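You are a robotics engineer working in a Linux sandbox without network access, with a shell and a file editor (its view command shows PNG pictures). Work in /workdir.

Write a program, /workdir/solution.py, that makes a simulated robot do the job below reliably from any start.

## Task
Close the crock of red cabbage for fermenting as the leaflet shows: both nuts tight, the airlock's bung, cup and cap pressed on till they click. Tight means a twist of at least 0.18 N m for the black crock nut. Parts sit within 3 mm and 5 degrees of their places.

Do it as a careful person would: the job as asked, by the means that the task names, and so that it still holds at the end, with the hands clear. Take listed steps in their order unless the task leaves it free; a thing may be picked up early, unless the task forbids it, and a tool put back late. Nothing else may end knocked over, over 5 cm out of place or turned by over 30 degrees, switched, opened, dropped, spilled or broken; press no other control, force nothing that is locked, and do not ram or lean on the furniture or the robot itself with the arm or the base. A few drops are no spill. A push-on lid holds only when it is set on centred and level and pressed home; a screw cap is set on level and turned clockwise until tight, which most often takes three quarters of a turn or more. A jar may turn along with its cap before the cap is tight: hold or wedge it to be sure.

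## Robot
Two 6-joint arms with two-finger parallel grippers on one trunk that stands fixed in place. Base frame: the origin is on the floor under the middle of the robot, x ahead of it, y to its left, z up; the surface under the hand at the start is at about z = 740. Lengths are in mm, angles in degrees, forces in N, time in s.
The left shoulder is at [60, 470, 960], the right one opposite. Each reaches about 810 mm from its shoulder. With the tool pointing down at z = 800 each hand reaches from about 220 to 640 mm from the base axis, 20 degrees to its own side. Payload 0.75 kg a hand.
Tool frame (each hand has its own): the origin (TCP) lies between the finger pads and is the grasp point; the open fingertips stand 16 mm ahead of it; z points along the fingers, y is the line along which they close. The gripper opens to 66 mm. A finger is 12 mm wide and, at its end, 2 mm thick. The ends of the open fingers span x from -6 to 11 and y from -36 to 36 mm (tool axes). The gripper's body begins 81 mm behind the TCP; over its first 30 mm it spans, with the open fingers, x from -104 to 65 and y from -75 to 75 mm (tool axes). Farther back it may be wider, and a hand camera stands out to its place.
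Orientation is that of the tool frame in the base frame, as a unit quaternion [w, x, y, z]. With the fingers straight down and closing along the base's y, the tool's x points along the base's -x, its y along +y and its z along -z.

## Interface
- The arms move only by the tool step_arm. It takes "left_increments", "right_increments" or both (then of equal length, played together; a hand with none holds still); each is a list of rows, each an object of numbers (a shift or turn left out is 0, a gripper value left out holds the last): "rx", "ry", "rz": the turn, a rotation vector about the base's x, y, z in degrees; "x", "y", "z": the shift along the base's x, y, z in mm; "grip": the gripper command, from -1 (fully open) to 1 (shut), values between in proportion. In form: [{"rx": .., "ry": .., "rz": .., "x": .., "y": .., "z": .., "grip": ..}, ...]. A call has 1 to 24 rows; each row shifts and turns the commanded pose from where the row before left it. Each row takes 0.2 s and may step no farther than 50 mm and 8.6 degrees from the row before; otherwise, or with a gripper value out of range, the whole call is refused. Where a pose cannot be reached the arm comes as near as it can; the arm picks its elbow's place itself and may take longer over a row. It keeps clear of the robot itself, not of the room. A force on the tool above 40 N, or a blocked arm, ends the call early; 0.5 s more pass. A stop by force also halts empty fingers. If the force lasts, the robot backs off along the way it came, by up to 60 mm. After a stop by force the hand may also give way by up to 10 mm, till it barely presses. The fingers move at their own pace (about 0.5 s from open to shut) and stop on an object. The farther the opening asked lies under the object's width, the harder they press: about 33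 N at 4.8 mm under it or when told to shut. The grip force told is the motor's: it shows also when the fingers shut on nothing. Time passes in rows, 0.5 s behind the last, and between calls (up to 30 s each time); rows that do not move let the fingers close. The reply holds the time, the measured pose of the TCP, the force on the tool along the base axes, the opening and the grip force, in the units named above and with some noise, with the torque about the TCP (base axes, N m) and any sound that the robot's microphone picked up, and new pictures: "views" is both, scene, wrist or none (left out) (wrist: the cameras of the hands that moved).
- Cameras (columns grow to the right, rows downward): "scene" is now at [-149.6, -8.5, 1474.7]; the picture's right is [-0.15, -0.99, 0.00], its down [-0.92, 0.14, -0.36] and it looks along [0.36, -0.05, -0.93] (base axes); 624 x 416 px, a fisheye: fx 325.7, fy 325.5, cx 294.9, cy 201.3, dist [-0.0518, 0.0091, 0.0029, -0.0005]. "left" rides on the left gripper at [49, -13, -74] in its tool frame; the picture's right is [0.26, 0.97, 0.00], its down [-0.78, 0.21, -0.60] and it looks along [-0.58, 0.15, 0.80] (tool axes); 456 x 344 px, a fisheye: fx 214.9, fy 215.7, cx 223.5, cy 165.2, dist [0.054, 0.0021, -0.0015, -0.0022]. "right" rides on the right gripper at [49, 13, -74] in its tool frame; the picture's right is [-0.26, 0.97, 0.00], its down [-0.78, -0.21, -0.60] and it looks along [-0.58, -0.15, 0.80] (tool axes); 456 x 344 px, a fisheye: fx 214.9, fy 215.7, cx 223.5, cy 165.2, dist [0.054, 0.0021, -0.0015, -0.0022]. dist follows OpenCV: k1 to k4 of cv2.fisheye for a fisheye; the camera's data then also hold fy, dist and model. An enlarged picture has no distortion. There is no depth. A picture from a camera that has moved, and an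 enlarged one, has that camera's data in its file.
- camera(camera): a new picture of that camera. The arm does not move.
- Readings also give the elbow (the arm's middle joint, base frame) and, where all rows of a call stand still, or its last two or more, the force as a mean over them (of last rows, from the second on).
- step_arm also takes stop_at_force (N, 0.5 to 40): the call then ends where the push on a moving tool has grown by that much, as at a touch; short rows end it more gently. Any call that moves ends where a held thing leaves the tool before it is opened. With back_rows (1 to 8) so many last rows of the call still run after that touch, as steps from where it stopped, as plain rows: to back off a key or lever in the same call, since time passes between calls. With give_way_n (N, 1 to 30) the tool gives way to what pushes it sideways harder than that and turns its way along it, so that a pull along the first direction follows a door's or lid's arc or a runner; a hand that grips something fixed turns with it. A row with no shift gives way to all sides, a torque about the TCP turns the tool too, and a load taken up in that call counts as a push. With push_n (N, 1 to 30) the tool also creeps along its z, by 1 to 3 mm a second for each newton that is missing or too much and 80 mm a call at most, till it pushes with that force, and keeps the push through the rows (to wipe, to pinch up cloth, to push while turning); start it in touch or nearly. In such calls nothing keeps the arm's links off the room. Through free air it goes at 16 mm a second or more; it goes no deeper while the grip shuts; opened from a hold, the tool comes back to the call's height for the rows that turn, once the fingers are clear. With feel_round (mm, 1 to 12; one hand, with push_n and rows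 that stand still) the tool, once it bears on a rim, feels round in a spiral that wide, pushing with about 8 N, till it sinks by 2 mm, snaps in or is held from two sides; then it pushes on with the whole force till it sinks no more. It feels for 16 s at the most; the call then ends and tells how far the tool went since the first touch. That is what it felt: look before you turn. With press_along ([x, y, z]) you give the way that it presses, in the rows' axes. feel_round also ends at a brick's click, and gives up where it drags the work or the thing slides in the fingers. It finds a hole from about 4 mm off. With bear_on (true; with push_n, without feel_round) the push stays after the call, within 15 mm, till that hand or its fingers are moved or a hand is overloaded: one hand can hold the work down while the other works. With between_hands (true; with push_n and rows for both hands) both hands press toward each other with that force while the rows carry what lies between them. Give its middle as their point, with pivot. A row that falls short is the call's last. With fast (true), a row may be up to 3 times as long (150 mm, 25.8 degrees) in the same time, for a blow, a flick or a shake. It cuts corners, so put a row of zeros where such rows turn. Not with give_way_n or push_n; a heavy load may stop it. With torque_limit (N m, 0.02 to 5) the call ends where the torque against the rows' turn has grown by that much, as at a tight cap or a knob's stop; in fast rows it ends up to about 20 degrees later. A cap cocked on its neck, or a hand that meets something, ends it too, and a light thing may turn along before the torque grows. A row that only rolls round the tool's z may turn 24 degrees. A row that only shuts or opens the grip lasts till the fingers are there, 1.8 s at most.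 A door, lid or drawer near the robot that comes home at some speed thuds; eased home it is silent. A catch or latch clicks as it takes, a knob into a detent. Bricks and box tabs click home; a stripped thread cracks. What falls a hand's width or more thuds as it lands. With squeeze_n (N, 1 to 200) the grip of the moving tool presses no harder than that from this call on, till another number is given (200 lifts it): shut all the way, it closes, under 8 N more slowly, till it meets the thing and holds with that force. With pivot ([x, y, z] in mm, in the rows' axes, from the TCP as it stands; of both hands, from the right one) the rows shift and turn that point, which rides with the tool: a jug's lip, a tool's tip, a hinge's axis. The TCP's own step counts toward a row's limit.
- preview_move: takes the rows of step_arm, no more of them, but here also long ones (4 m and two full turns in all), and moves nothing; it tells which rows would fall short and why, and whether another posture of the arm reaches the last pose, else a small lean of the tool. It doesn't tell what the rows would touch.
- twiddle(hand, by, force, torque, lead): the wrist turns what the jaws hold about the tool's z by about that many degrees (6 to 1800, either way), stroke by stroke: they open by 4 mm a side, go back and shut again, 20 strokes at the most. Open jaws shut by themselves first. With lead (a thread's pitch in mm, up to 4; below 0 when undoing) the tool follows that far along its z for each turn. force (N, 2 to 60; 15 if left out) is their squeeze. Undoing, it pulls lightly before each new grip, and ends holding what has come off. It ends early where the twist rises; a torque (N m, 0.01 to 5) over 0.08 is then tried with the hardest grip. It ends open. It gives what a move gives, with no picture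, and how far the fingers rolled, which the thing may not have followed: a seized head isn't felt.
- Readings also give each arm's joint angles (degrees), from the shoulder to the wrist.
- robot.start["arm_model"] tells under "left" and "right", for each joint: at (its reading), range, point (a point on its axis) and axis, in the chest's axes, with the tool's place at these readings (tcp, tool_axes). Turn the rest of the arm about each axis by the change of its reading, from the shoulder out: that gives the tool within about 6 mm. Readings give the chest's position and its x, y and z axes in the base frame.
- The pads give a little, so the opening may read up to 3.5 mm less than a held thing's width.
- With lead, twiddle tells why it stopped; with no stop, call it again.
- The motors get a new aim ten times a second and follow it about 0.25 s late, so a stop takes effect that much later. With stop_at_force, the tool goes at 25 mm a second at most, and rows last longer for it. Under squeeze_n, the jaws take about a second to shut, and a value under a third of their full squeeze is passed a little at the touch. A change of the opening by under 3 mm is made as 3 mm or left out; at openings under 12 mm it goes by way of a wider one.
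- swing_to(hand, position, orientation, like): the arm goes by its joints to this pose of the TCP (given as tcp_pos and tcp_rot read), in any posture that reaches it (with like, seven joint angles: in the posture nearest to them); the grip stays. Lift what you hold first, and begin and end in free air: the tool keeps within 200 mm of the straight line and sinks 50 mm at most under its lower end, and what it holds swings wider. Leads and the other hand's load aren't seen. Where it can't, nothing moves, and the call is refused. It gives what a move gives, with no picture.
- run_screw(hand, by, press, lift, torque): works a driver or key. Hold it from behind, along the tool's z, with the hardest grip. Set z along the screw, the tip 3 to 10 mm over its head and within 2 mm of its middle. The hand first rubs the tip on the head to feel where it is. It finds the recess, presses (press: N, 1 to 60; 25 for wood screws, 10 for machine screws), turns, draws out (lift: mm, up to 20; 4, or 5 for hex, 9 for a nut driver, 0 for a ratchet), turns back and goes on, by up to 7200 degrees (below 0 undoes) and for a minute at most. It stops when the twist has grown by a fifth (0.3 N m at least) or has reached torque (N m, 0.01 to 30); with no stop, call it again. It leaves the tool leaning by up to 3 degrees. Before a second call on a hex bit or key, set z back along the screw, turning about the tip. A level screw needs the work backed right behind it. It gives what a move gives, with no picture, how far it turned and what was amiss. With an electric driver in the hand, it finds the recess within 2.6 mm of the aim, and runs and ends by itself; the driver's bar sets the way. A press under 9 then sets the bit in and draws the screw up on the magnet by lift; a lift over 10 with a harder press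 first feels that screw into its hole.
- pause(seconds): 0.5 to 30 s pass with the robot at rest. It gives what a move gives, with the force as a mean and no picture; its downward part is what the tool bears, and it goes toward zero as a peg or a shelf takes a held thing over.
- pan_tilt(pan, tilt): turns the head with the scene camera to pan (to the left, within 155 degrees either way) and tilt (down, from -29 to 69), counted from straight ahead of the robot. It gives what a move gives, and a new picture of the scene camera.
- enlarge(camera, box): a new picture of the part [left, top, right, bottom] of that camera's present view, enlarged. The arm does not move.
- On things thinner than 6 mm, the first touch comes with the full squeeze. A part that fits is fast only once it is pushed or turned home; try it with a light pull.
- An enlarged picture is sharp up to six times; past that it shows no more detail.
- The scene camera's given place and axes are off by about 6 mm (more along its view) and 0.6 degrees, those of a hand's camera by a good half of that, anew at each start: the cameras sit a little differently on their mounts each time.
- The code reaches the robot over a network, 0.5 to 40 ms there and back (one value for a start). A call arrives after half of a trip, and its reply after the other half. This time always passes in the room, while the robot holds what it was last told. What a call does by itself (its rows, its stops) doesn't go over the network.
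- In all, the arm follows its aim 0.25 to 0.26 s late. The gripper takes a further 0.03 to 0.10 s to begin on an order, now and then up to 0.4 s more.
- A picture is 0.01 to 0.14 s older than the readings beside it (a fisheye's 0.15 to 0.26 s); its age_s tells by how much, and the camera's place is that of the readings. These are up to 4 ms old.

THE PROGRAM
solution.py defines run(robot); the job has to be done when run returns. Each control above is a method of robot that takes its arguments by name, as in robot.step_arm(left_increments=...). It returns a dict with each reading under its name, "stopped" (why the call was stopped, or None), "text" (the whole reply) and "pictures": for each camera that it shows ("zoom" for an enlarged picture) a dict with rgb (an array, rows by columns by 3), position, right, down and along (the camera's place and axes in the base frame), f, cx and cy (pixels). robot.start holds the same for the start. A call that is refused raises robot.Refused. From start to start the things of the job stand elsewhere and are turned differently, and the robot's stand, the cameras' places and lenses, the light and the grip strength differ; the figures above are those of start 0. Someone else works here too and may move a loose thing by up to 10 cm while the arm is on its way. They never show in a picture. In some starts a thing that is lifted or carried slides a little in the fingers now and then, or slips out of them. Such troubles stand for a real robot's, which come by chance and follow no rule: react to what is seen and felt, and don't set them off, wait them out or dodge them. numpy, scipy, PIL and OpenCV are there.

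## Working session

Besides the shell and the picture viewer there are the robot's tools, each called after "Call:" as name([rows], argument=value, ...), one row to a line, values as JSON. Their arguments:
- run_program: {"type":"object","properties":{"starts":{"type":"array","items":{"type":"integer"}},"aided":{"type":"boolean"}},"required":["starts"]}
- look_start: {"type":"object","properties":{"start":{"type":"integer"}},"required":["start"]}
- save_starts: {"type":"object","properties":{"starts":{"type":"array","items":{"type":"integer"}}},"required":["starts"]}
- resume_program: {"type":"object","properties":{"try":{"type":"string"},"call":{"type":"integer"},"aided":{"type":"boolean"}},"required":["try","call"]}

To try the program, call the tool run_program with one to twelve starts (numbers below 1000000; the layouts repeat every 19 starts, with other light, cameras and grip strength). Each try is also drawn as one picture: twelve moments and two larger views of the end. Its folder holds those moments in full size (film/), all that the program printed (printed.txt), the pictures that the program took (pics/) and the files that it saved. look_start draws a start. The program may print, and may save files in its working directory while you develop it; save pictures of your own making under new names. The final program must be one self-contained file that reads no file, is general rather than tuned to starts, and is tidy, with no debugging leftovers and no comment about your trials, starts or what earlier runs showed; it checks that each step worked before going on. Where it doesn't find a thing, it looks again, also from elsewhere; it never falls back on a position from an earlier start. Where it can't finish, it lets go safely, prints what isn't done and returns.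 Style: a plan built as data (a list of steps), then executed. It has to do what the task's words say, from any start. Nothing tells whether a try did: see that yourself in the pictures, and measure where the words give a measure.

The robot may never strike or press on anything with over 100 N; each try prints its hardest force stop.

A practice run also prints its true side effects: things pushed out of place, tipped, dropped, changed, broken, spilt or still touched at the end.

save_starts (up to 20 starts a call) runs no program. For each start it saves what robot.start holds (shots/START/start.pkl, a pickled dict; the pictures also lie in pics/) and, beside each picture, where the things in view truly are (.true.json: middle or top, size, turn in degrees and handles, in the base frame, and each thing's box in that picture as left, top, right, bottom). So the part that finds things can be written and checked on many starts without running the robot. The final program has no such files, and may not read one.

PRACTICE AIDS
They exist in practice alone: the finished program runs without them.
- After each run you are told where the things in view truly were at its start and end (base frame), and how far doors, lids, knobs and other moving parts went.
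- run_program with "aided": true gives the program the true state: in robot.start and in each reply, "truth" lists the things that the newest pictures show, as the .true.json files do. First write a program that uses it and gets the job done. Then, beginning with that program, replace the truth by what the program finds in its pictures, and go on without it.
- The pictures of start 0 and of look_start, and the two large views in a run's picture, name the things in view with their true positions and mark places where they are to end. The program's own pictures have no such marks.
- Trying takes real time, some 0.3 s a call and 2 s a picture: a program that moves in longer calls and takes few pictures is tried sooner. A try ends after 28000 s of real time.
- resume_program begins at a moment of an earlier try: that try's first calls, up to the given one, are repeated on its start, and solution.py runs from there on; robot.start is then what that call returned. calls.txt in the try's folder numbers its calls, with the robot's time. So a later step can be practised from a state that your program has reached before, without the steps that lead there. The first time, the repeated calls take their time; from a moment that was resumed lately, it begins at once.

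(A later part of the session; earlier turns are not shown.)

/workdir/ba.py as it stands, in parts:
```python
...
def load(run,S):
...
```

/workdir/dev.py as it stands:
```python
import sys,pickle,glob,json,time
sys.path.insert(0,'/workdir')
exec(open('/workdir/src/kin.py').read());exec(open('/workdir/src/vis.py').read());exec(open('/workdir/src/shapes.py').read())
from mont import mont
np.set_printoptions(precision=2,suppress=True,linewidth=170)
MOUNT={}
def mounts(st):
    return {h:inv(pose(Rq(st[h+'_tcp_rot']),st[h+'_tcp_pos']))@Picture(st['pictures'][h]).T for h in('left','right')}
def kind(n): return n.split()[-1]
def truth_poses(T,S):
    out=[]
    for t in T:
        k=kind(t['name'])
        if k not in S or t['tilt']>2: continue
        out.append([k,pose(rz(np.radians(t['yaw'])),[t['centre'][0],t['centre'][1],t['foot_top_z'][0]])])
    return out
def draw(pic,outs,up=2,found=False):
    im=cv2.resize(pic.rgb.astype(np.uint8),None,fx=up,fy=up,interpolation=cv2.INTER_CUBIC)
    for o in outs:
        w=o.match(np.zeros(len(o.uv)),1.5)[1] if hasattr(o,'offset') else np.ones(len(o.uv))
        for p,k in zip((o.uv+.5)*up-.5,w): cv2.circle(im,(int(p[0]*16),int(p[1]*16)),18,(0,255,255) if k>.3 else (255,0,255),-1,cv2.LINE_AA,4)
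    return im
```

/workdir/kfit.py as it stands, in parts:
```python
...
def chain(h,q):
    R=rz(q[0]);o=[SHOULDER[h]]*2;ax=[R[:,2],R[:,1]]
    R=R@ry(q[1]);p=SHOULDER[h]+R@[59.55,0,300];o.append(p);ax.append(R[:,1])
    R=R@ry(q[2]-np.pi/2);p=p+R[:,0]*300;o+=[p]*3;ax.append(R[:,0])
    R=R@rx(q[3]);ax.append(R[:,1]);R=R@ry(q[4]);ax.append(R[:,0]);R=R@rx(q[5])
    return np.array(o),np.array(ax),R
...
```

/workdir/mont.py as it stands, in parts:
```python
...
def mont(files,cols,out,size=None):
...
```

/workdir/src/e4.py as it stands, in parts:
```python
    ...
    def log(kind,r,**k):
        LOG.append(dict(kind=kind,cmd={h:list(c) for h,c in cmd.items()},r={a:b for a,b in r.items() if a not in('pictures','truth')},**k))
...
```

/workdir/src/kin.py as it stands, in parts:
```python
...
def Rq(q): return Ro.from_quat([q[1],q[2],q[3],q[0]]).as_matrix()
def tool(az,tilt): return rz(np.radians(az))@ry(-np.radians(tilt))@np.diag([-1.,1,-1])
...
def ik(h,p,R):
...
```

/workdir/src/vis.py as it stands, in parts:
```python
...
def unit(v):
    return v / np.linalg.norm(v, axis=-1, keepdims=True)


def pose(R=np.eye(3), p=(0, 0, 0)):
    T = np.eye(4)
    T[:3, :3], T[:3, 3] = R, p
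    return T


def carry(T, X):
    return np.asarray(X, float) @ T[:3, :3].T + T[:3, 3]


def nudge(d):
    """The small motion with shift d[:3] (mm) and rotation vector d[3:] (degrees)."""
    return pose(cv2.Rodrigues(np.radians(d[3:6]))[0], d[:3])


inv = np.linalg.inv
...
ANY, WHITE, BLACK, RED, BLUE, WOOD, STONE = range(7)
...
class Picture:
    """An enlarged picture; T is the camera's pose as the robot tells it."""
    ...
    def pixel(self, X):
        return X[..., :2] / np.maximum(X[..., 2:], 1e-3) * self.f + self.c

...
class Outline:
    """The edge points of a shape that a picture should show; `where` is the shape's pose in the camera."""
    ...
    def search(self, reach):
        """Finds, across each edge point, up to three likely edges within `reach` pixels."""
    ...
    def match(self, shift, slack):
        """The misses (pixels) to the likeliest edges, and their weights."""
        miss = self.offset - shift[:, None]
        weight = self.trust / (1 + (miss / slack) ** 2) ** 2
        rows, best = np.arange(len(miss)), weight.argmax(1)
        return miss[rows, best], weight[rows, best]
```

Call:
run_program(starts=[0,7,12])

```text
start 0: the program ran to its end; ended at 127 s after 108 calls; force stops 0; side effects: none; picture: runs/008_start0/film.png
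truly, at the start (base frame, mm): red cabbage crock middle [521.0, 12.0, 806.0], turned -88.0 degrees; cabbage press middle [389.0, 269.0, 761.0], turned 71.0 degrees; crock weight middle [375.0, 140.0, 752.0], turned 174.0 degrees; crock gasket middle [558.0, 252.0, 744.0], turned -90.0 degrees; crock lid middle [566.0, -229.0, 754.0], turned 4.0 degrees; airlock float middle [303.0, -204.0, 759.0], turned 47.0 degrees; black crock nut middle [372.0, 35.0, 749.0], turned -126.0 degrees; black crock nut middle [336.0, -29.0, 749.0], turned 49.0 degrees; airlock bung middle [400.0, -36.0, 752.0], turned 125.0 degrees; airlock cup middle [317.0, -104.0, 760.0], turned -44.0 degrees; airlock cap middle [342.0, -296.0, 750.0], turned 82.0 degrees; airlock holder middle [360.0, -125.0, 750.0], turned -90.0 degrees; fermenting crock leaflet middle [748.0, 29.0, 943.0], turned -91.0 degrees
truly, at the end (base frame, mm): red cabbage crock middle [521.0, 12.0, 806.0], turned -88.0 degrees; cabbage press middle [389.0, 269.0, 761.0], turned 71.0 degrees; crock weight middle [375.0, 140.0, 752.0], turned 174.0 degrees; crock gasket middle [558.0, 252.0, 744.0], turned -90.0 degrees; crock lid middle [566.0, -229.0, 754.0], turned 4.0 degrees; airlock float middle [303.0, -204.0, 759.0], turned 47.0 degrees; black crock nut middle [372.0, 35.0, 749.0], turned -126.0 degrees; black crock nut middle [336.0, -29.0, 749.0], turned 49.0 degrees; airlock bung middle [400.0, -36.0, 752.0], turned 125.0 degrees; airlock cup middle [317.0, -104.0, 760.0], turned -44.0 degrees; airlock cap middle [342.0, -296.0, 750.0], turned 82.0 degrees; airlock holder middle [360.0, -125.0, 750.0], turned -90.0 degrees; fermenting crock leaflet middle [748.0, 29.0, 943.0], turned -91.0 degrees

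start 7: the program ran to its end; ended at 124 s after 108 calls; force stops 0; side effects: none; picture: runs/008_start7/film.png
truly, at the start (base frame, mm): red cabbage crock middle [525.0, 20.0, 806.0], turned -90.0 degrees; cabbage press middle [376.0, 275.0, 761.0], turned -85.0 degrees; crock weight middle [380.0, 93.0, 752.0], turned -82.0 degrees; crock gasket middle [547.0, 261.0, 744.0], turned 90.0 degrees; crock lid middle [542.0, -216.0, 754.0], turned 1.0 degrees; airlock float middle [408.0, -61.0, 759.0], turned 178.0 degrees; black crock nut middle [293.0, 174.0, 749.0], turned -82.0 degrees; black crock nut middle [403.0, 159.0, 749.0], turned 155.0 degrees; airlock bung middle [374.0, 12.0, 752.0], turned 138.0 degrees; airlock cup middle [383.0, -134.0, 776.0], turned -90.0 degrees; airlock cap middle [342.0, -241.0, 750.0], turned -128.0 degrees; airlock holder middle [383.0, -134.0, 750.0], turned -90.0 degrees; fermenting crock leaflet middle [746.0, 16.0, 943.0], turned -92.0 degrees
truly, at the end (base frame, mm): red cabbage crock middle [525.0, 20.0, 806.0], turned -90.0 degrees; cabbage press middle [376.0, 275.0, 761.0], turned -85.0 degrees; crock weight middle [380.0, 93.0, 752.0], turned -82.0 degrees; crock gasket middle [547.0, 261.0, 744.0], turned 90.0 degrees; crock lid middle [542.0, -216.0, 754.0], turned 1.0 degrees; airlock float middle [408.0, -61.0, 759.0], turned 178.0 degrees; black crock nut middle [293.0, 174.0, 749.0], turned -82.0 degrees; black crock nut middle [403.0, 159.0, 749.0], turned 155.0 degrees; airlock bung middle [374.0, 12.0, 752.0], turned 138.0 degrees; airlock cup middle [383.0, -134.0, 776.0], turned -90.0 degrees; airlock cap middle [342.0, -241.0, 750.0], turned -128.0 degrees; airlock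 holder middle [383.0, -134.0, 750.0], turned -90.0 degrees; fermenting crock leaflet middle [746.0, 16.0, 943.0], turned -92.0 degrees

start 12: the program ran to its end; ended at 122 s after 108 calls; force stops 0; side effects: none; picture: runs/008_start12/film.png
truly, at the start (base frame, mm): red cabbage crock middle [575.0, -30.0, 806.0], turned -90.0 degrees; cabbage press middle [429.0, 231.0, 761.0], turned -47.0 degrees; crock weight middle [406.0, 80.0, 752.0], turned -99.0 degrees; crock gasket middle [608.0, 202.0, 744.0], turned -90.0 degrees; crock lid middle [598.0, -247.0, 754.0], turned -9.0 degrees; airlock float middle [428.0, -75.0, 759.0], turned 51.0 degrees; black crock nut middle [497.0, 106.0, 749.0], turned -3.0 degrees; black crock nut middle [429.0, 5.0, 749.0], turned 139.0 degrees; airlock bung middle [372.0, -98.0, 752.0], turned -177.0 degrees; airlock cup middle [404.0, -162.0, 776.0], turned -85.0 degrees; airlock cap middle [431.0, -320.0, 750.0], turned 27.0 degrees; airlock holder middle [404.0, -162.0, 750.0], turned -85.0 degrees
truly, at the end (base frame, mm): red cabbage crock middle [575.0, -30.0, 806.0], turned -90.0 degrees; cabbage press middle [429.0, 231.0, 761.0], turned -47.0 degrees; crock weight middle [406.0, 80.0, 752.0], turned -99.0 degrees; crock gasket middle [608.0, 202.0, 744.0], turned -90.0 degrees; crock lid middle [598.0, -247.0, 754.0], turned -9.0 degrees; airlock float middle [428.0, -75.0, 759.0], turned 51.0 degrees; black crock nut middle [497.0, 106.0, 749.0], turned -3.0 degrees; black crock nut middle [429.0, 5.0, 749.0], turned 139.0 degrees; airlock bung middle [372.0, -98.0, 752.0], turned -177.0 degrees; airlock cup middle [404.0, -162.0, 776.0], turned -85.0 degrees; airlock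 cap middle [431.0, -320.0, 750.0], turned 27.0 degrees; airlock holder middle [404.0, -162.0, 750.0], turned -85.0 degrees; fermenting crock leaflet middle [766.0, -35.0, 943.0], turned -90.0 degrees
```

```bash
cd /workdir && cat > t7.py <<'EOF'
from kfit import *
im=np.full((1200,1500,3),255,np.uint8);row=0
for s in(0,7,12):
  L=pickle.load(open(f'runs/008_start{s}/log.pkl','rb'))
  for h in('left','right'):
    A=[];tags=[]
    for l in L:
        r=l['r'];p=np.array(r[h+'_tcp_pos']);q=ik(h,p,Rq(r[h+'_tcp_rot']));qc=ik(h,*l['cmd'][h])
        o,ax,R=chain(h,q);tau=(np.cross(ax,(p-o)/1000)@r[h+'_force']+ax@r[h+'_ft_torque'])
        A.append(np.r_[np.degrees(qc),np.degrees(q),tau]);tags.append(l.get('tag',l['kind']))
    A=np.array(A);e=A[:,:6]-A[:,6:12]
    print(s,h,'pause',e[1],e[4]-e[1])
    X=[np.polyfit(e[5:,j],A[5:,12+j],1) for j in range(6)];X=np.array(X)
    print('  kp',-X[:,0]*57.3,'bias',-X[:,1]/X[:,0],'res deg',np.array([np.std(A[5:,12+j]-np.polyval(X[j],e[5:,j]))/abs(X[j,0]) for j in range(6)]))
    k=[i for i,t in enumerate(tags) if t=='all']
    for j in range(6):
        cx,cy=125+250*j,100+200*row
        for kk in(-1,0,1): cv2.line(im,(cx-110,cy+kk*50),(cx+110,cy+kk*50),(200,200,200))
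        P=np.c_[cx+35*(A[k,j]-A[1,j]),cy-50*e[k,j]].astype(np.int32)
        cv2.polylines(im,[P],False,(255,0,0))
        for p in P: cv2.circle(im,tuple(map(int,p)),2,(0,0,0),-1)
    row+=1
cv2.imwrite('tmp/a.png',im)
print(L[40]['r']['text'])
EOF
python3 t7.py
```

```text
0 left pause [-0.2  -1.65  0.78  0.96 -1.27 -0.54] [-0.17  0.5  -0.17  0.11  0.3  -0.14]
  kp [ 24.14  61.75 183.78  15.05  41.59   1.86] bias [-0.47 -0.22  0.53  1.59 -0.79 -1.04] res deg [0.7  0.8  0.4  0.43 1.31 1.37]
0 right pause [ 0.25  0.87 -0.06 -0.29 -0.23 -0.34] [-0.   -0.45 -0.34 -0.31  0.28  0.45]
  kp [ 45.02  44.   192.56  21.98  27.41   3.08] bias [ 0.27  0.01 -0.28 -0.54 -0.25  0.38] res deg [0.28 1.13 0.36 0.33 2.25 0.53]
7 left pause [ 0.09 -1.35  0.34  0.71 -0.78 -0.2 ] [-0.16  0.42 -0.26  0.17  0.35 -0.27]
  kp [ 32.43  54.13 128.07   9.91  49.35   1.6 ] bias [-0.46  0.08  0.12  1.56 -0.51 -1.1 ] res deg [0.53 1.01 0.77 0.66 1.28 1.41]
7 right pause [ 0.29  0.84  0.4  -0.85 -0.83  0.31] [ 0.17 -0.39 -0.34 -0.16  0.3   0.22]
  kp [ 31.29  42.56 146.62  18.78  -4.02   3.74] bias [ 0.47  0.16 -0.2  -0.84 -0.26  0.64] res deg [ 0.39  1.08  0.48  0.4  15.23  0.49]
12 left pause [-0.16 -1.59  0.81  0.97 -1.34 -0.65] [-0.26  0.47 -0.07  0.23  0.37 -0.28]
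  kp [ 14.45  50.36 133.98   8.18  32.44   2.47] bias [-0.44 -0.13  0.44  1.56 -0.47 -1.28] res deg [1.17 1.08 0.63 0.77 1.88 0.96]
12 right pause [ 0.33  0.99 -0.01 -0.43 -0.11 -0.26] [-0.11 -0.54 -0.19  0.02  0.11  0.4 ]
  kp [ 24.43  38.44 142.12  14.81  -4.9    2.5 ] bias [ 0.21  0.33 -0.31 -0.4  -0.49  0.29] res deg [ 0.55  1.26  0.57  0.49 12.57  0.65]
t: 53.2
left_tcp_pos: [481.5, 148.9, 978.2]
left_tcp_rot: [0.18, 0.315, 0.929, -0.069]
left_force: [6.6, -3.3, 1.3]
left_ft_torque: [0.13, 0.13, -0.03]
left_gripper_width: 66.0
left_grip_force: 0.1
left_joint angles: [36.9, 20.3, 0.0, 80.8, 1.2, 56.8, -1.0]
left_elbow: [188.1, 374.0, 1220.9]
right_tcp_pos: [400.1, -201.7, 929.5]
right_tcp_rot: [-0.022, -0.323, 0.946, -0.004]
right_force: [7.3, 5.5, 0.6]
right_ft_torque: [-0.09, 0.14, -0.01]
right_gripper_width: 66.0
right_grip_force: 0.2
right_joint angles: [38.1, 19.6, 0.0, 88.5, 0.4, 74.4, 0.2]
right_elbow: [182.8, -372.9, 1222.9]
left joints allow a turn about the tool's z of: [170.0, -170.0]
right joints allow a turn about the tool's z of: [170.0, -170.0]
chest position: [-0.0, -0.2, 960.0]
chest axes: [[1.0, 0.0, 0.0], [0.0, 1.0, 0.0], [0.0, 0.0, 1.0]]
head pan, tilt: [-0.6, 40.1]
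```

View /workdir/tmp/a.png

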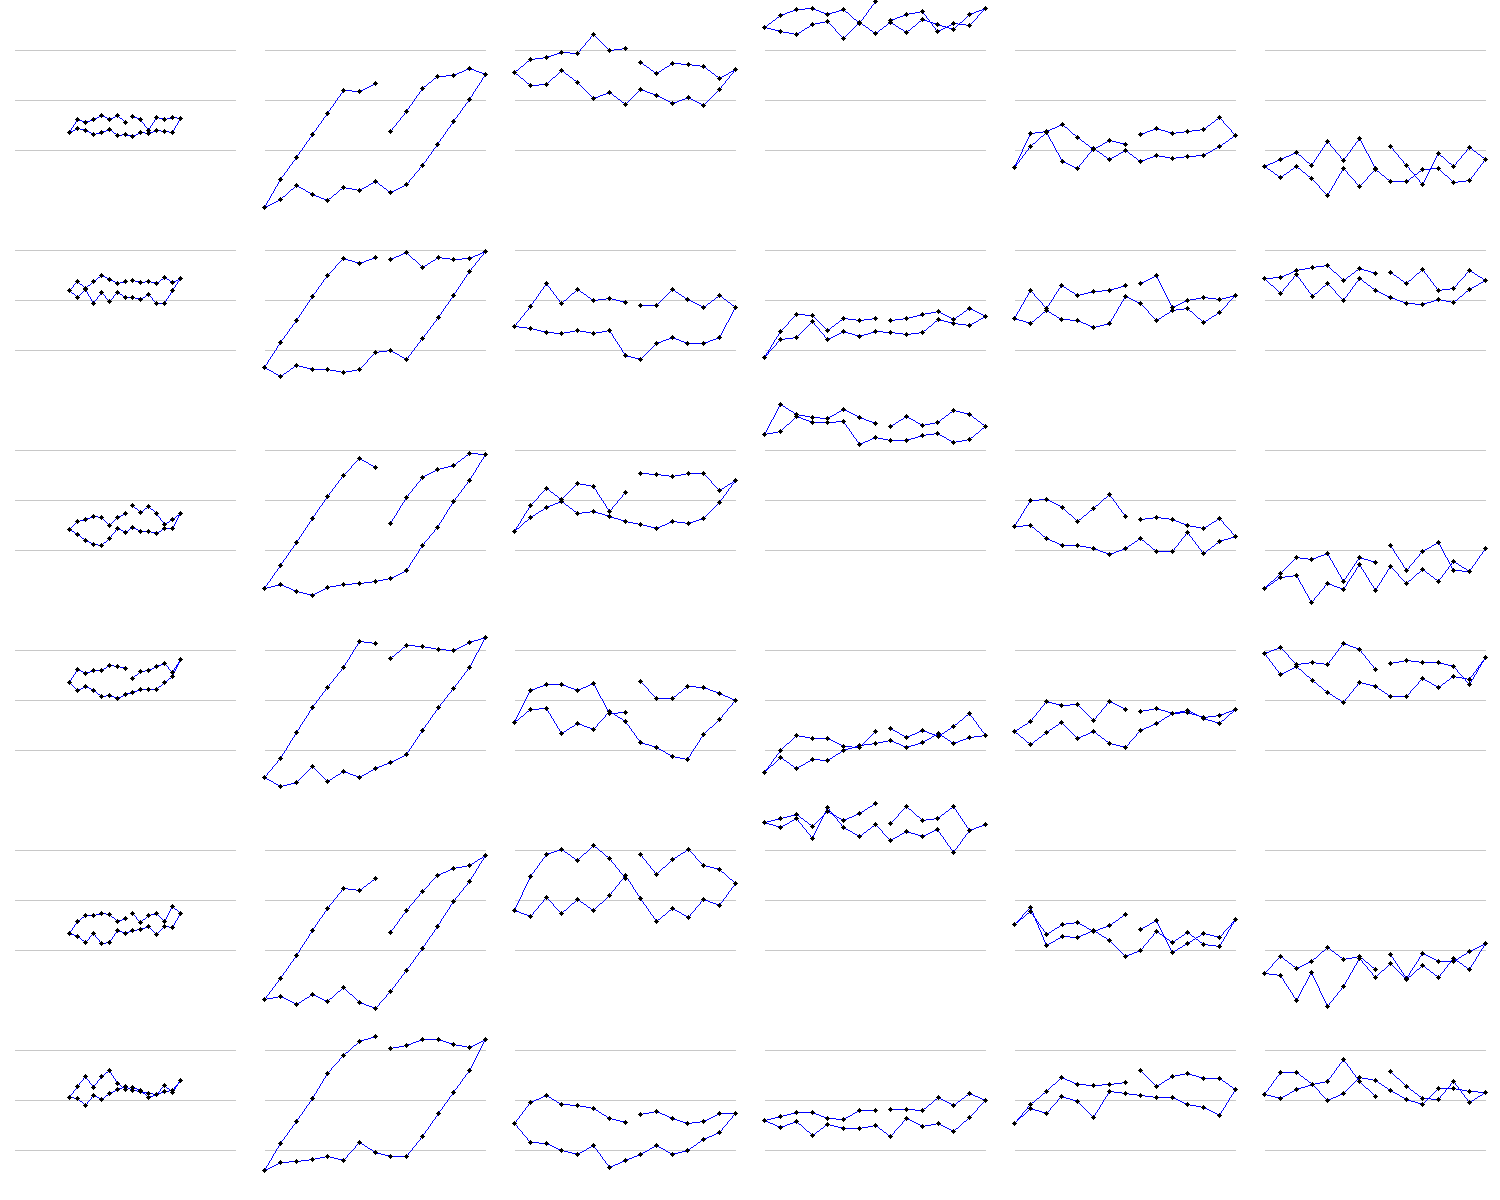

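```bash
cd /workdir && cat > src/e5.py <<'EOF'
import pickle
def run(robot):
    LOG=[];H=('left','right')
    cmd={h:[np.array(robot.start[h+'_tcp_pos']),Rq(robot.start[h+'_tcp_rot'])] for h in H}
    def log(kind,r,**k):
        LOG.append(dict(kind=kind,cmd={h:list(c) for h,c in cmd.items()},r={a:b for a,b in r.items() if a not in('pictures','truth')},**k))
    def go(T,hold=0,tag='',n=None,**k):
        rows={}
        D={h:np.r_[T[h][0]-cmd[h][0],Ro.from_matrix(T[h][1]@cmd[h][1].T).as_rotvec(degrees=True)] for h in T}
        n=n or max(max(1,int(np.ceil(max(np.linalg.norm(d[:3])/30,np.linalg.norm(d[3:])/7)))) for d in D.values())
        r=robot.step_arm(**{h+'_increments':[dict(zip(('x','y','z','rx','ry','rz'),map(float,D[h]/n)))]*n+[{'x':0}]*hold for h in T},**k)
        for h in T: cmd[h]=list(T[h])
        log('move',r,tag=tag)
        if r['stopped']: print(r['stopped'])
    log('start',robot.start)
    T0={'left':(np.array([480,150,1000.]),tool(-37,25)),'right':(np.array([400,-200,950.]),tool(38,0))}
    go(T0)
    for i in range(25): log('pause',robot.pause(seconds=.5))
    for i in range(25): go({'left':T0['left']},tag='still')
    for i in range(40): go({h:(T0[h][0]-[0,0,i+1.],T0[h][1]) for h in H},tag='down')
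    for i in range(20): go({h:(T0[h][0]-[0,0,i+41.],T0[h][1]) for h in H},tag='downh',hold=3)
    for i in range(10): log('pause',robot.pause(seconds=3))
    pickle.dump(LOG,open('log.pkl','wb'))
EOF
cat src/kin.py src/e5.py > solution.py
```

```text
(no output)
```

Call:
run_program(starts=[0])

```text
start 0: the program ran to its end; ended at 138 s after 121 calls; force stops 0; side effects: none; picture: runs/009_start0/film.png
truly, at the start (base frame, mm): red cabbage crock middle [521.0, 12.0, 806.0], turned -88.0 degrees; cabbage press middle [389.0, 269.0, 761.0], turned 71.0 degrees; crock weight middle [375.0, 140.0, 752.0], turned 174.0 degrees; crock gasket middle [558.0, 252.0, 744.0], turned -90.0 degrees; crock lid middle [566.0, -229.0, 754.0], turned 4.0 degrees; airlock float middle [303.0, -204.0, 759.0], turned 47.0 degrees; black crock nut middle [372.0, 35.0, 749.0], turned -126.0 degrees; black crock nut middle [336.0, -29.0, 749.0], turned 49.0 degrees; airlock bung middle [400.0, -36.0, 752.0], turned 125.0 degrees; airlock cup middle [317.0, -104.0, 760.0], turned -44.0 degrees; airlock cap middle [342.0, -296.0, 750.0], turned 82.0 degrees; airlock holder middle [360.0, -125.0, 750.0], turned -90.0 degrees; fermenting crock leaflet middle [748.0, 29.0, 943.0], turned -91.0 degrees
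truly, at the end (base frame, mm): red cabbage crock middle [521.0, 12.0, 806.0], turned -88.0 degrees; cabbage press middle [389.0, 269.0, 761.0], turned 71.0 degrees; crock weight middle [375.0, 140.0, 752.0], turned 174.0 degrees; crock gasket middle [558.0, 252.0, 744.0], turned -90.0 degrees; crock lid middle [566.0, -229.0, 754.0], turned 4.0 degrees; airlock float middle [303.0, -204.0, 759.0], turned 47.0 degrees; black crock nut middle [372.0, 35.0, 749.0], turned -126.0 degrees; black crock nut middle [336.0, -29.0, 749.0], turned 49.0 degrees; airlock bung middle [400.0, -36.0, 752.0], turned 125.0 degrees; airlock cup middle [317.0, -104.0, 760.0], turned -44.0 degrees; airlock cap middle [342.0, -296.0, 750.0], turned 82.0 degrees; airlock holder middle [360.0, -125.0, 750.0], turned -90.0 degrees; fermenting crock leaflet middle [748.0, 29.0, 943.0], turned -91.0 degrees
```

```bash
cd /workdir && cat > t8.py <<'EOF'
from kfit import *
im=np.full((1000,1500,3),255,np.uint8)
L=pickle.load(open(f'runs/009_start0/log.pkl','rb'))[1:]
for c,h in enumerate(('left','right')):
    A=[]
    for l in L:
        r=l['r'];p=np.array(r[h+'_tcp_pos']);q=ik(h,p,Rq(r[h+'_tcp_rot']));qc=ik(h,*l['cmd'][h])
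        A.append(np.r_[np.degrees(qc-q)*50,(p-l['cmd'][h][0])*10])
    A=np.array(A);A-=np.median(A,0)
    for j in range(9):
        cx,cy=10+750*c,55+110*j
        for kk in(-1,0,1): cv2.line(im,(cx,cy+kk*25),(cx+730,cy+kk*25),(200,200,200))
        for k in(25,50,90,110): cv2.line(im,(cx+6*k,0),(cx+6*k,1000),(200,200,200))
        cv2.polylines(im,[np.c_[cx+6*np.arange(len(A)),cy-A[:,j]].astype(np.int32)],False,(255,0,0))
cv2.imwrite('tmp/a.png',im)
print([l['r']['t'] for l in L][::10])
EOF
python3 t8.py
```

```text
[1.9, 12.3, 22.6, 31.5, 38.9, 46.3, 53.8, 61.2, 68.6, 76.1, 89.5, 102.9, 138.2]
```

View /workdir/tmp/a.png

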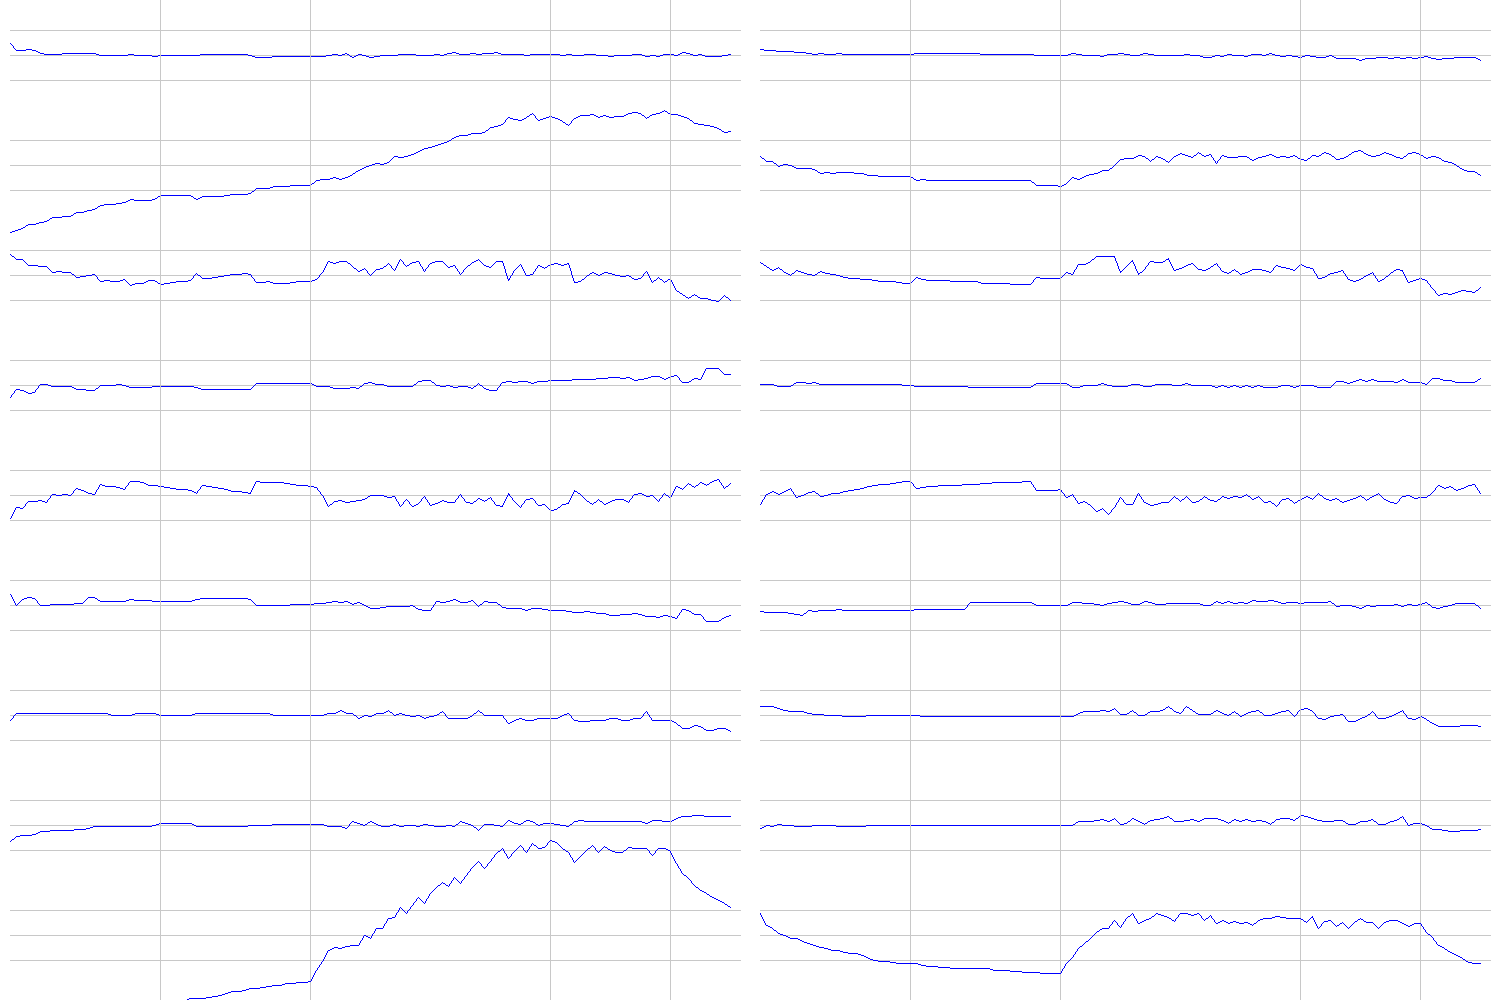

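```bash
cd /workdir && cat > t8.py <<'EOF'
from kfit import *
im=np.full((1000,1500,3),255,np.uint8)
L=pickle.load(open(f'runs/009_start0/log.pkl','rb'))[1:]
for c,h in enumerate(('left','right')):
    A=[]
    for l in L:
        r=l['r'];p=np.array(r[h+'_tcp_pos']);q=ik(h,p,Rq(r[h+'_tcp_rot']));qc=ik(h,*l['cmd'][h])
        o,ax,R=chain(h,q);tau=(np.cross(ax,(p-o)/1000)@r[h+'_force']+ax@r[h+'_ft_torque'])
        A.append(np.r_[tau*[25,25,25,250,250,250],np.array(r[h+'_force'])*5])
    A=np.array(A)
    for j in range(9):
        cx,cy=10+750*c,55+110*j
        for kk in(-1,0,1): cv2.line(im,(cx,cy+kk*25),(cx+730,cy+kk*25),(200,200,200))
        for k in(25,50,90,110): cv2.line(im,(cx+6*k,0),(cx+6*k,1000),(200,200,200))
        cv2.polylines(im,[np.c_[cx+6*np.arange(len(A)),cy-A[:,j]].astype(np.int32)],False,(255,0,0))
cv2.imwrite('tmp/a.png',im)
for l in L[72:82]: print(l['r']['left_joint angles'],l['r']['left_tcp_pos'],np.degrees(ik('left',*l['cmd']['left'])))
EOF
python3 t8.py
```

```text
[36.9, 18.4, 0.0, 83.7, 1.3, 53.2, -0.9] [480.5, 150.4, 981.9] [-37.36  18.36  84.49   0.19  52.15  -0.45]
[36.9, 18.4, 0.0, 83.9, 1.3, 53.0, -0.9] [479.8, 150.5, 980.5] [-37.36  18.4   84.62   0.19  51.98  -0.45]
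[36.9, 18.4, 0.0, 83.9, 1.3, 52.9, -0.9] [479.9, 150.4, 980.4] [-37.36  18.45  84.75   0.19  51.81  -0.45]
[36.9, 18.4, 0.0, 84.3, 1.3, 52.6, -0.9] [479.8, 150.8, 978.7] [-37.36  18.49  84.88   0.2   51.63  -0.45]
[36.9, 18.4, 0.0, 84.3, 1.3, 52.5, -0.9] [479.9, 150.7, 978.6] [-37.36  18.54  85.     0.2   51.46  -0.45]
[36.9, 18.4, 0.0, 84.4, 1.3, 52.3, -0.9] [480.2, 150.5, 978.4] [-37.36  18.58  85.13   0.2   51.29  -0.45]
[36.9, 18.4, 0.0, 84.4, 1.3, 52.2, -0.9] [480.6, 150.0, 978.0] [-37.36  18.63  85.26   0.2   51.11  -0.45]
[36.9, 18.4, 0.0, 84.7, 1.3, 51.9, -0.9] [480.1, 150.6, 976.3] [-37.36  18.68  85.38   0.2   50.94  -0.45]
[36.9, 18.4, 0.0, 84.8, 1.3, 51.8, -0.9] [480.2, 150.6, 976.0] [-37.36  18.72  85.51   0.2   50.77  -0.45]
[36.9, 18.4, 0.0, 84.8, 1.3, 51.8, -0.9] [480.2, 150.5, 975.8] [-37.36  18.77  85.63   0.2   50.6   -0.45]
```

View /workdir/tmp/a.png

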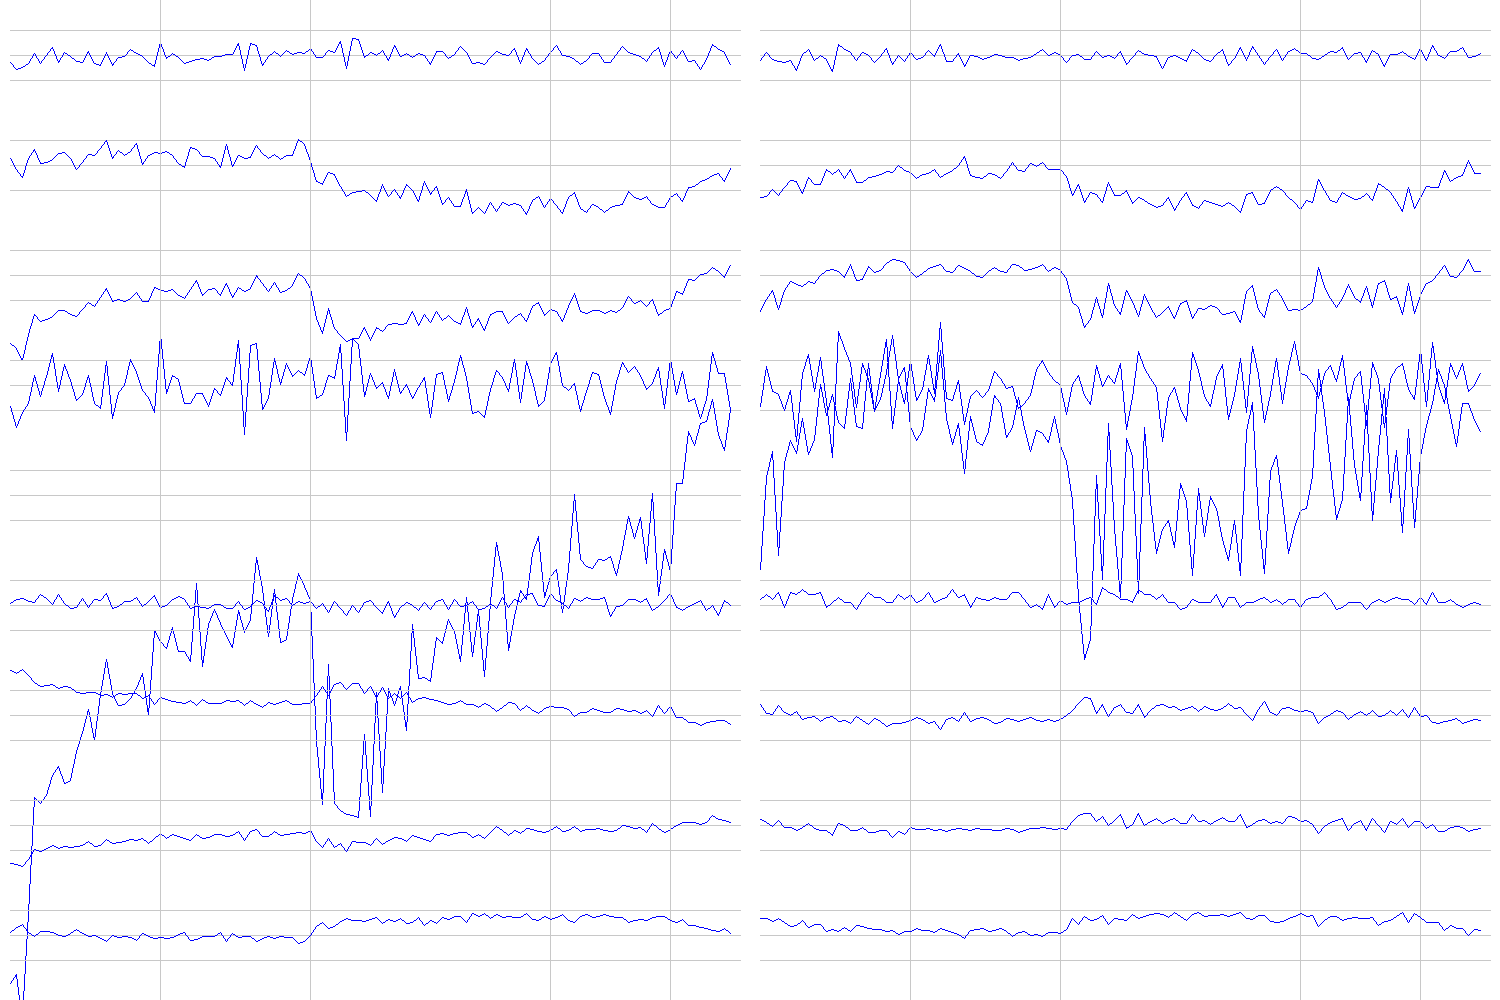

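```bash
cd /workdir && cat > t9.py <<'EOF'
from dev import *
L=pickle.load(open('runs/007_start0/log.pkl','rb'));ims=[]
for i,l in enumerate(L):
    if l['kind']=='zoom' and l['tag']=='side':
        pic=Picture(l['r']['pictures']['zoom']);r=L[i-1]['r'];T=pose(Rq(r['left_tcp_rot']),r['left_tcp_pos'])
        im=pic.rgb.astype(np.uint8).copy();im=(255*(im/255.)**.6).astype(np.uint8)
        W=inv(pic.T)@T
        for z in range(-200,21,20):
            for a,b in(([-100,0,z],[100,0,z]),([0,-80,z],[0,80,z])):
              for t in np.linspace(0,1,11 if a[0] else 9):
                u=pic.pixel(carry(W,np.array(a)*(1-t)+np.array(b)*t));cv2.circle(im,tuple(int(k) for k in u),1,(255,0,0) if a[0] else (0,0,255),-1)
        ims.append(im)
mont(ims[:4],2,'tmp/a.png',624)
ims=[]
for i,l in enumerate(L):
    if l['kind']=='zoom' and l['tag']=='f' and l['cam']=='left':
        ims.append((255*(np.asarray(l['r']['pictures']['zoom']['rgb'])/255.)**.6).astype(np.uint8))
mont(ims[:3],3,'tmp/b.png',620)
EOF
cat mont.py; python3 t9.py
```

```text
import sys
from PIL import Image, ImageDraw
def mont(files,cols,out,size=None):
    ims=[Image.open(f).convert('RGB') if isinstance(f,str) else Image.fromarray(f) for f in files]
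    if size: ims=[im.resize((size,int(size*im.height/im.width)),Image.LANCZOS) for im in ims]
    w=max(i.width for i in ims);h=max(i.height for i in ims)
    W=Image.new('RGB',(w*cols,h*((len(ims)+cols-1)//cols)))
    for k,im in enumerate(ims):
        W.paste(im,(w*(k%cols),h*(k//cols)))
        if isinstance(files[k],str): ImageDraw.Draw(W).text((w*(k%cols)+3,h*(k//cols)+3),files[k].split('/')[-1][:-4],fill=(255,0,255))
    W.save(out)
if __name__=='__main__':
    mont(sys.argv[4:],int(sys.argv[2]),sys.argv[1],int(sys.argv[3]) or None)
```

View /workdir/tmp/a.png

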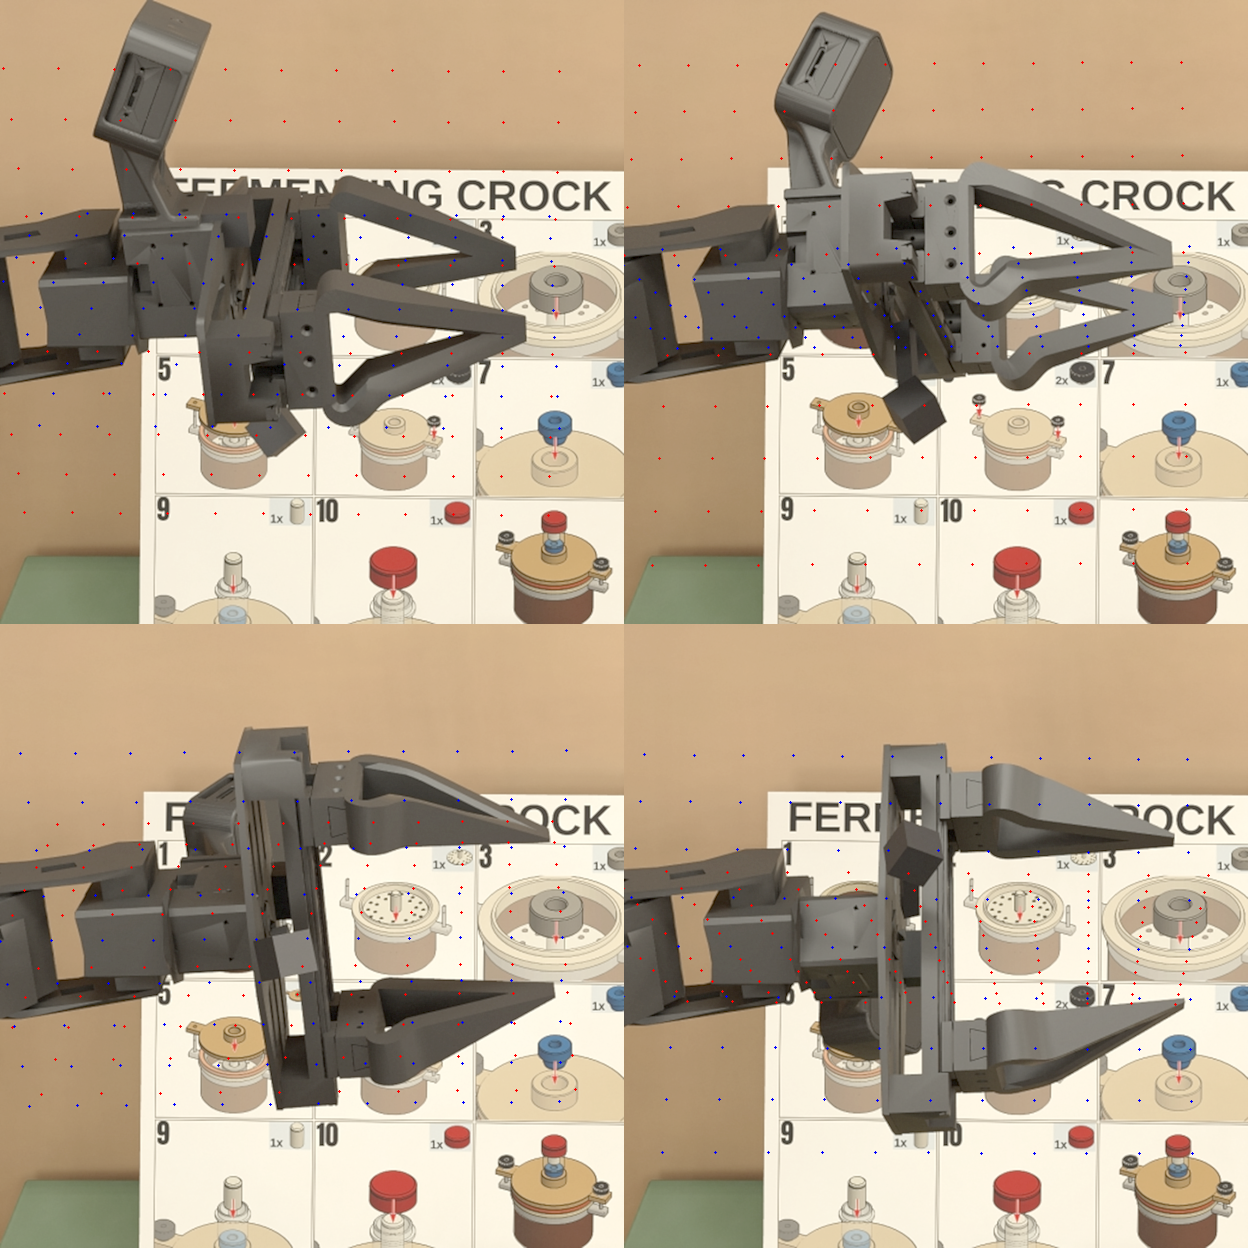

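View /workdir/tmp/b.png

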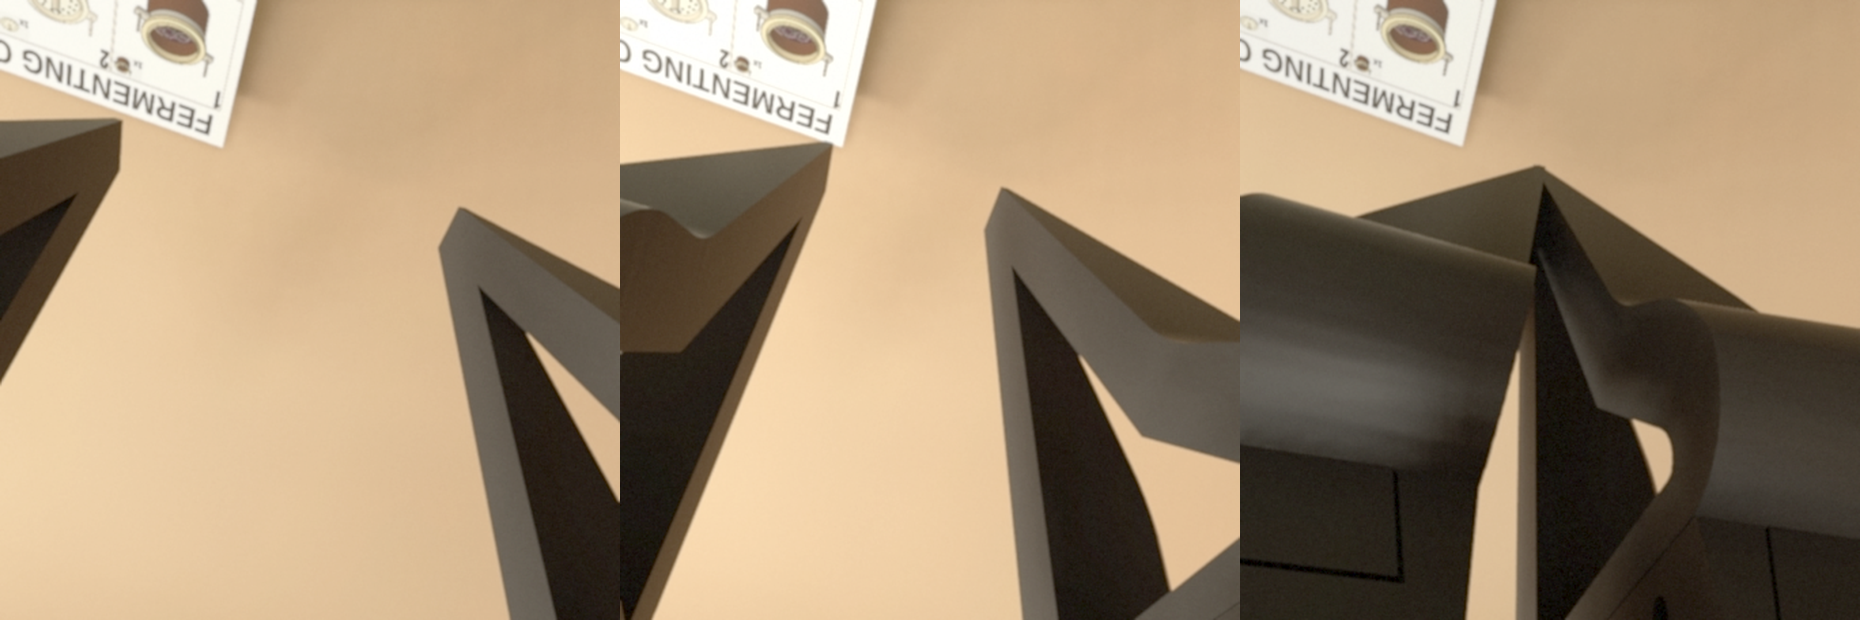

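```bash
cd /workdir && cat > ffit.py <<'EOF'
from dev import *
from scipy.optimize import least_squares
V=[]
for s in(0,7):
    L=pickle.load(open(f'runs/007_start{s}/log.pkl','rb'));M=mounts(L[0]['r'])
    if s==0: print(M)
    for l in L:
        if l['kind']=='grip': r=l['r']
        if l['kind']=='zoom' and l['tag']=='f':
            h=l['cam'];V.append(dict(pic=Picture(l['r']['pictures']['zoom']),w=r[h+'_gripper_width'],M=M[h],k=(s>0)*2+(h=='right')))
V=[v for v in V if v['w']>10];print([(v['k'],v['w']) for v in V])
def corners(s,w,p):
    a0,a1,t0,b0,b1,g,t1,b2,y0=p
    return np.array([(x,s*(y+w/2+y0),z) for x,y,z in [(a0,0,16),(a1,0,16),(a0,t0,16),(a1,t0,16),(b0,g,-45),(b1,g,-45),(b0,t1,-45),(b1,t1,-45)]],float)
E=[(0,1),(1,3),(0,4),(1,5),(3,7),(2,3)]
p0=np.array([-4,6,2,-20,28,2,25,0,0.]);x=np.r_[p0,np.zeros(24)]
def where(v,x): return inv(v['M']@nudge(x[9+6*v['k']:15+6*v['k']]))
def pts(v,x):
    out=[]
    for s in(1,-1):
        C=corners(s,v['w'],x[:9])
        for i,j in((0,1),(0,4),(3,7),(1,3)):
            t=np.linspace(.15,.85,6) if j<4 else np.linspace(.02,.5,25)
            if (i,j)==(1,3): t=np.array([.5])
            X=C[i]+t[:,None]*(C[j]-C[i]);out.append((X,X+.01*(C[j]-C[i]),np.tile(C.mean(0),(len(t),1))))
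    return [v['pic'].pixel(carry(where(v,x),np.concatenate([o[i] for o in out]))) for i in range(3)]
for it,(reach,sl) in enumerate([(45,20),(30,10),(15,5),(8,2),(5,1),(4,1)]):
    O=[]
    for v in V:
        o=Outline.__new__(Outline);a,b,c=pts(v,x);o.pic=v['pic'];o.uv=a;o.t=unit(b-a);o.n=o.t[:,::-1]*[1,-1];o.n*=np.sign(((a-c)*o.n).sum(1,keepdims=True));o.look=np.full(len(a),BLACK);o.search(reach);o.trust*=((a>3)&(a<450)).all(1)[:,None];O.append(o)
    for k in range(3):
        m=[o.match(((pts(v,x)[0]-o.uv)*o.n).sum(1),sl) for o,v in zip(O,V)]
        tg=[((pts(v,x)[0]-o.uv)*o.n).sum(1)+mm[0] for o,v,mm in zip(O,V,m)]
        f=lambda x:np.r_[np.concatenate([(((pts(v,x)[0]-o.uv)*o.n).sum(1)-t)*np.sqrt(mm[1])/sl for o,v,mm,t in zip(O,V,m,tg)]),(x[:9]-p0)/[3,3,1,6,6,3,6,1,.5],x[9:]/np.tile([2.5,2.5,4,.3,.3,.3],4)]
        x=least_squares(f,x).x
    print(x[:9],np.mean([mm[1].mean() for mm in m]))
print(x[9:].reshape(4,6))
mont([draw(v['pic'],[o],1) for v,o in zip(V,O)],4,'tmp/a.png',400)
EOF
python3 ffit.py
```

```text
{'left': array([[  0.26,  -0.78,  -0.58,  48.56],
       [  0.97,   0.21,   0.15, -12.56],
       [  0.  ,  -0.6 ,   0.8 , -73.34],
       [  0.  ,   0.  ,   0.  ,   1.  ]]), 'right': array([[ -0.26,  -0.78,  -0.58,  49.06],
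       [  0.97,  -0.21,  -0.16,  13.56],
       [  0.  ,  -0.6 ,   0.8 , -73.09],
       [  0.  ,   0.  ,   0.  ,   1.  ]])}
[(0, 66.1), (1, 66.1), (0, 32.9), (1, 32.9), (0, 66.1), (1, 65.5), (2, 66.0), (3, 66.0), (2, 33.0), (3, 33.0), (2, 66.0), (3, 66.0)]
[ -1.81   8.7    2.18 -20.59  22.76   4.66  26.66  -0.     0.24] 0.9257927969242465
[ -1.09   8.91   2.16 -21.52  21.51   5.43  27.33   0.     0.07] 0.9242277878463669
[ -0.9    9.03   2.   -22.33  21.06   5.82  28.62   0.     0.04] 0.9300068395306288
[ -0.85   9.1    1.77 -22.6   20.99   5.94  28.93   0.     0.04] 0.9207250455396926
[ -0.84   9.11   1.71 -22.65  20.99   5.96  28.98   0.     0.04] 0.8973840662409455
[ -0.84   9.12   1.71 -22.65  20.99   5.96  28.98  -0.     0.04] 0.8991646742201348
[[ 0.98  4.14 -0.98 -0.06  0.16 -0.2 ]
 [-2.35  2.33 -0.54 -0.1   0.15  0.01]
 [-0.43 -1.38 -4.72  0.09  0.07 -0.48]
 [-1.78 -0.08  6.25  0.07 -0.15  0.32]]
```

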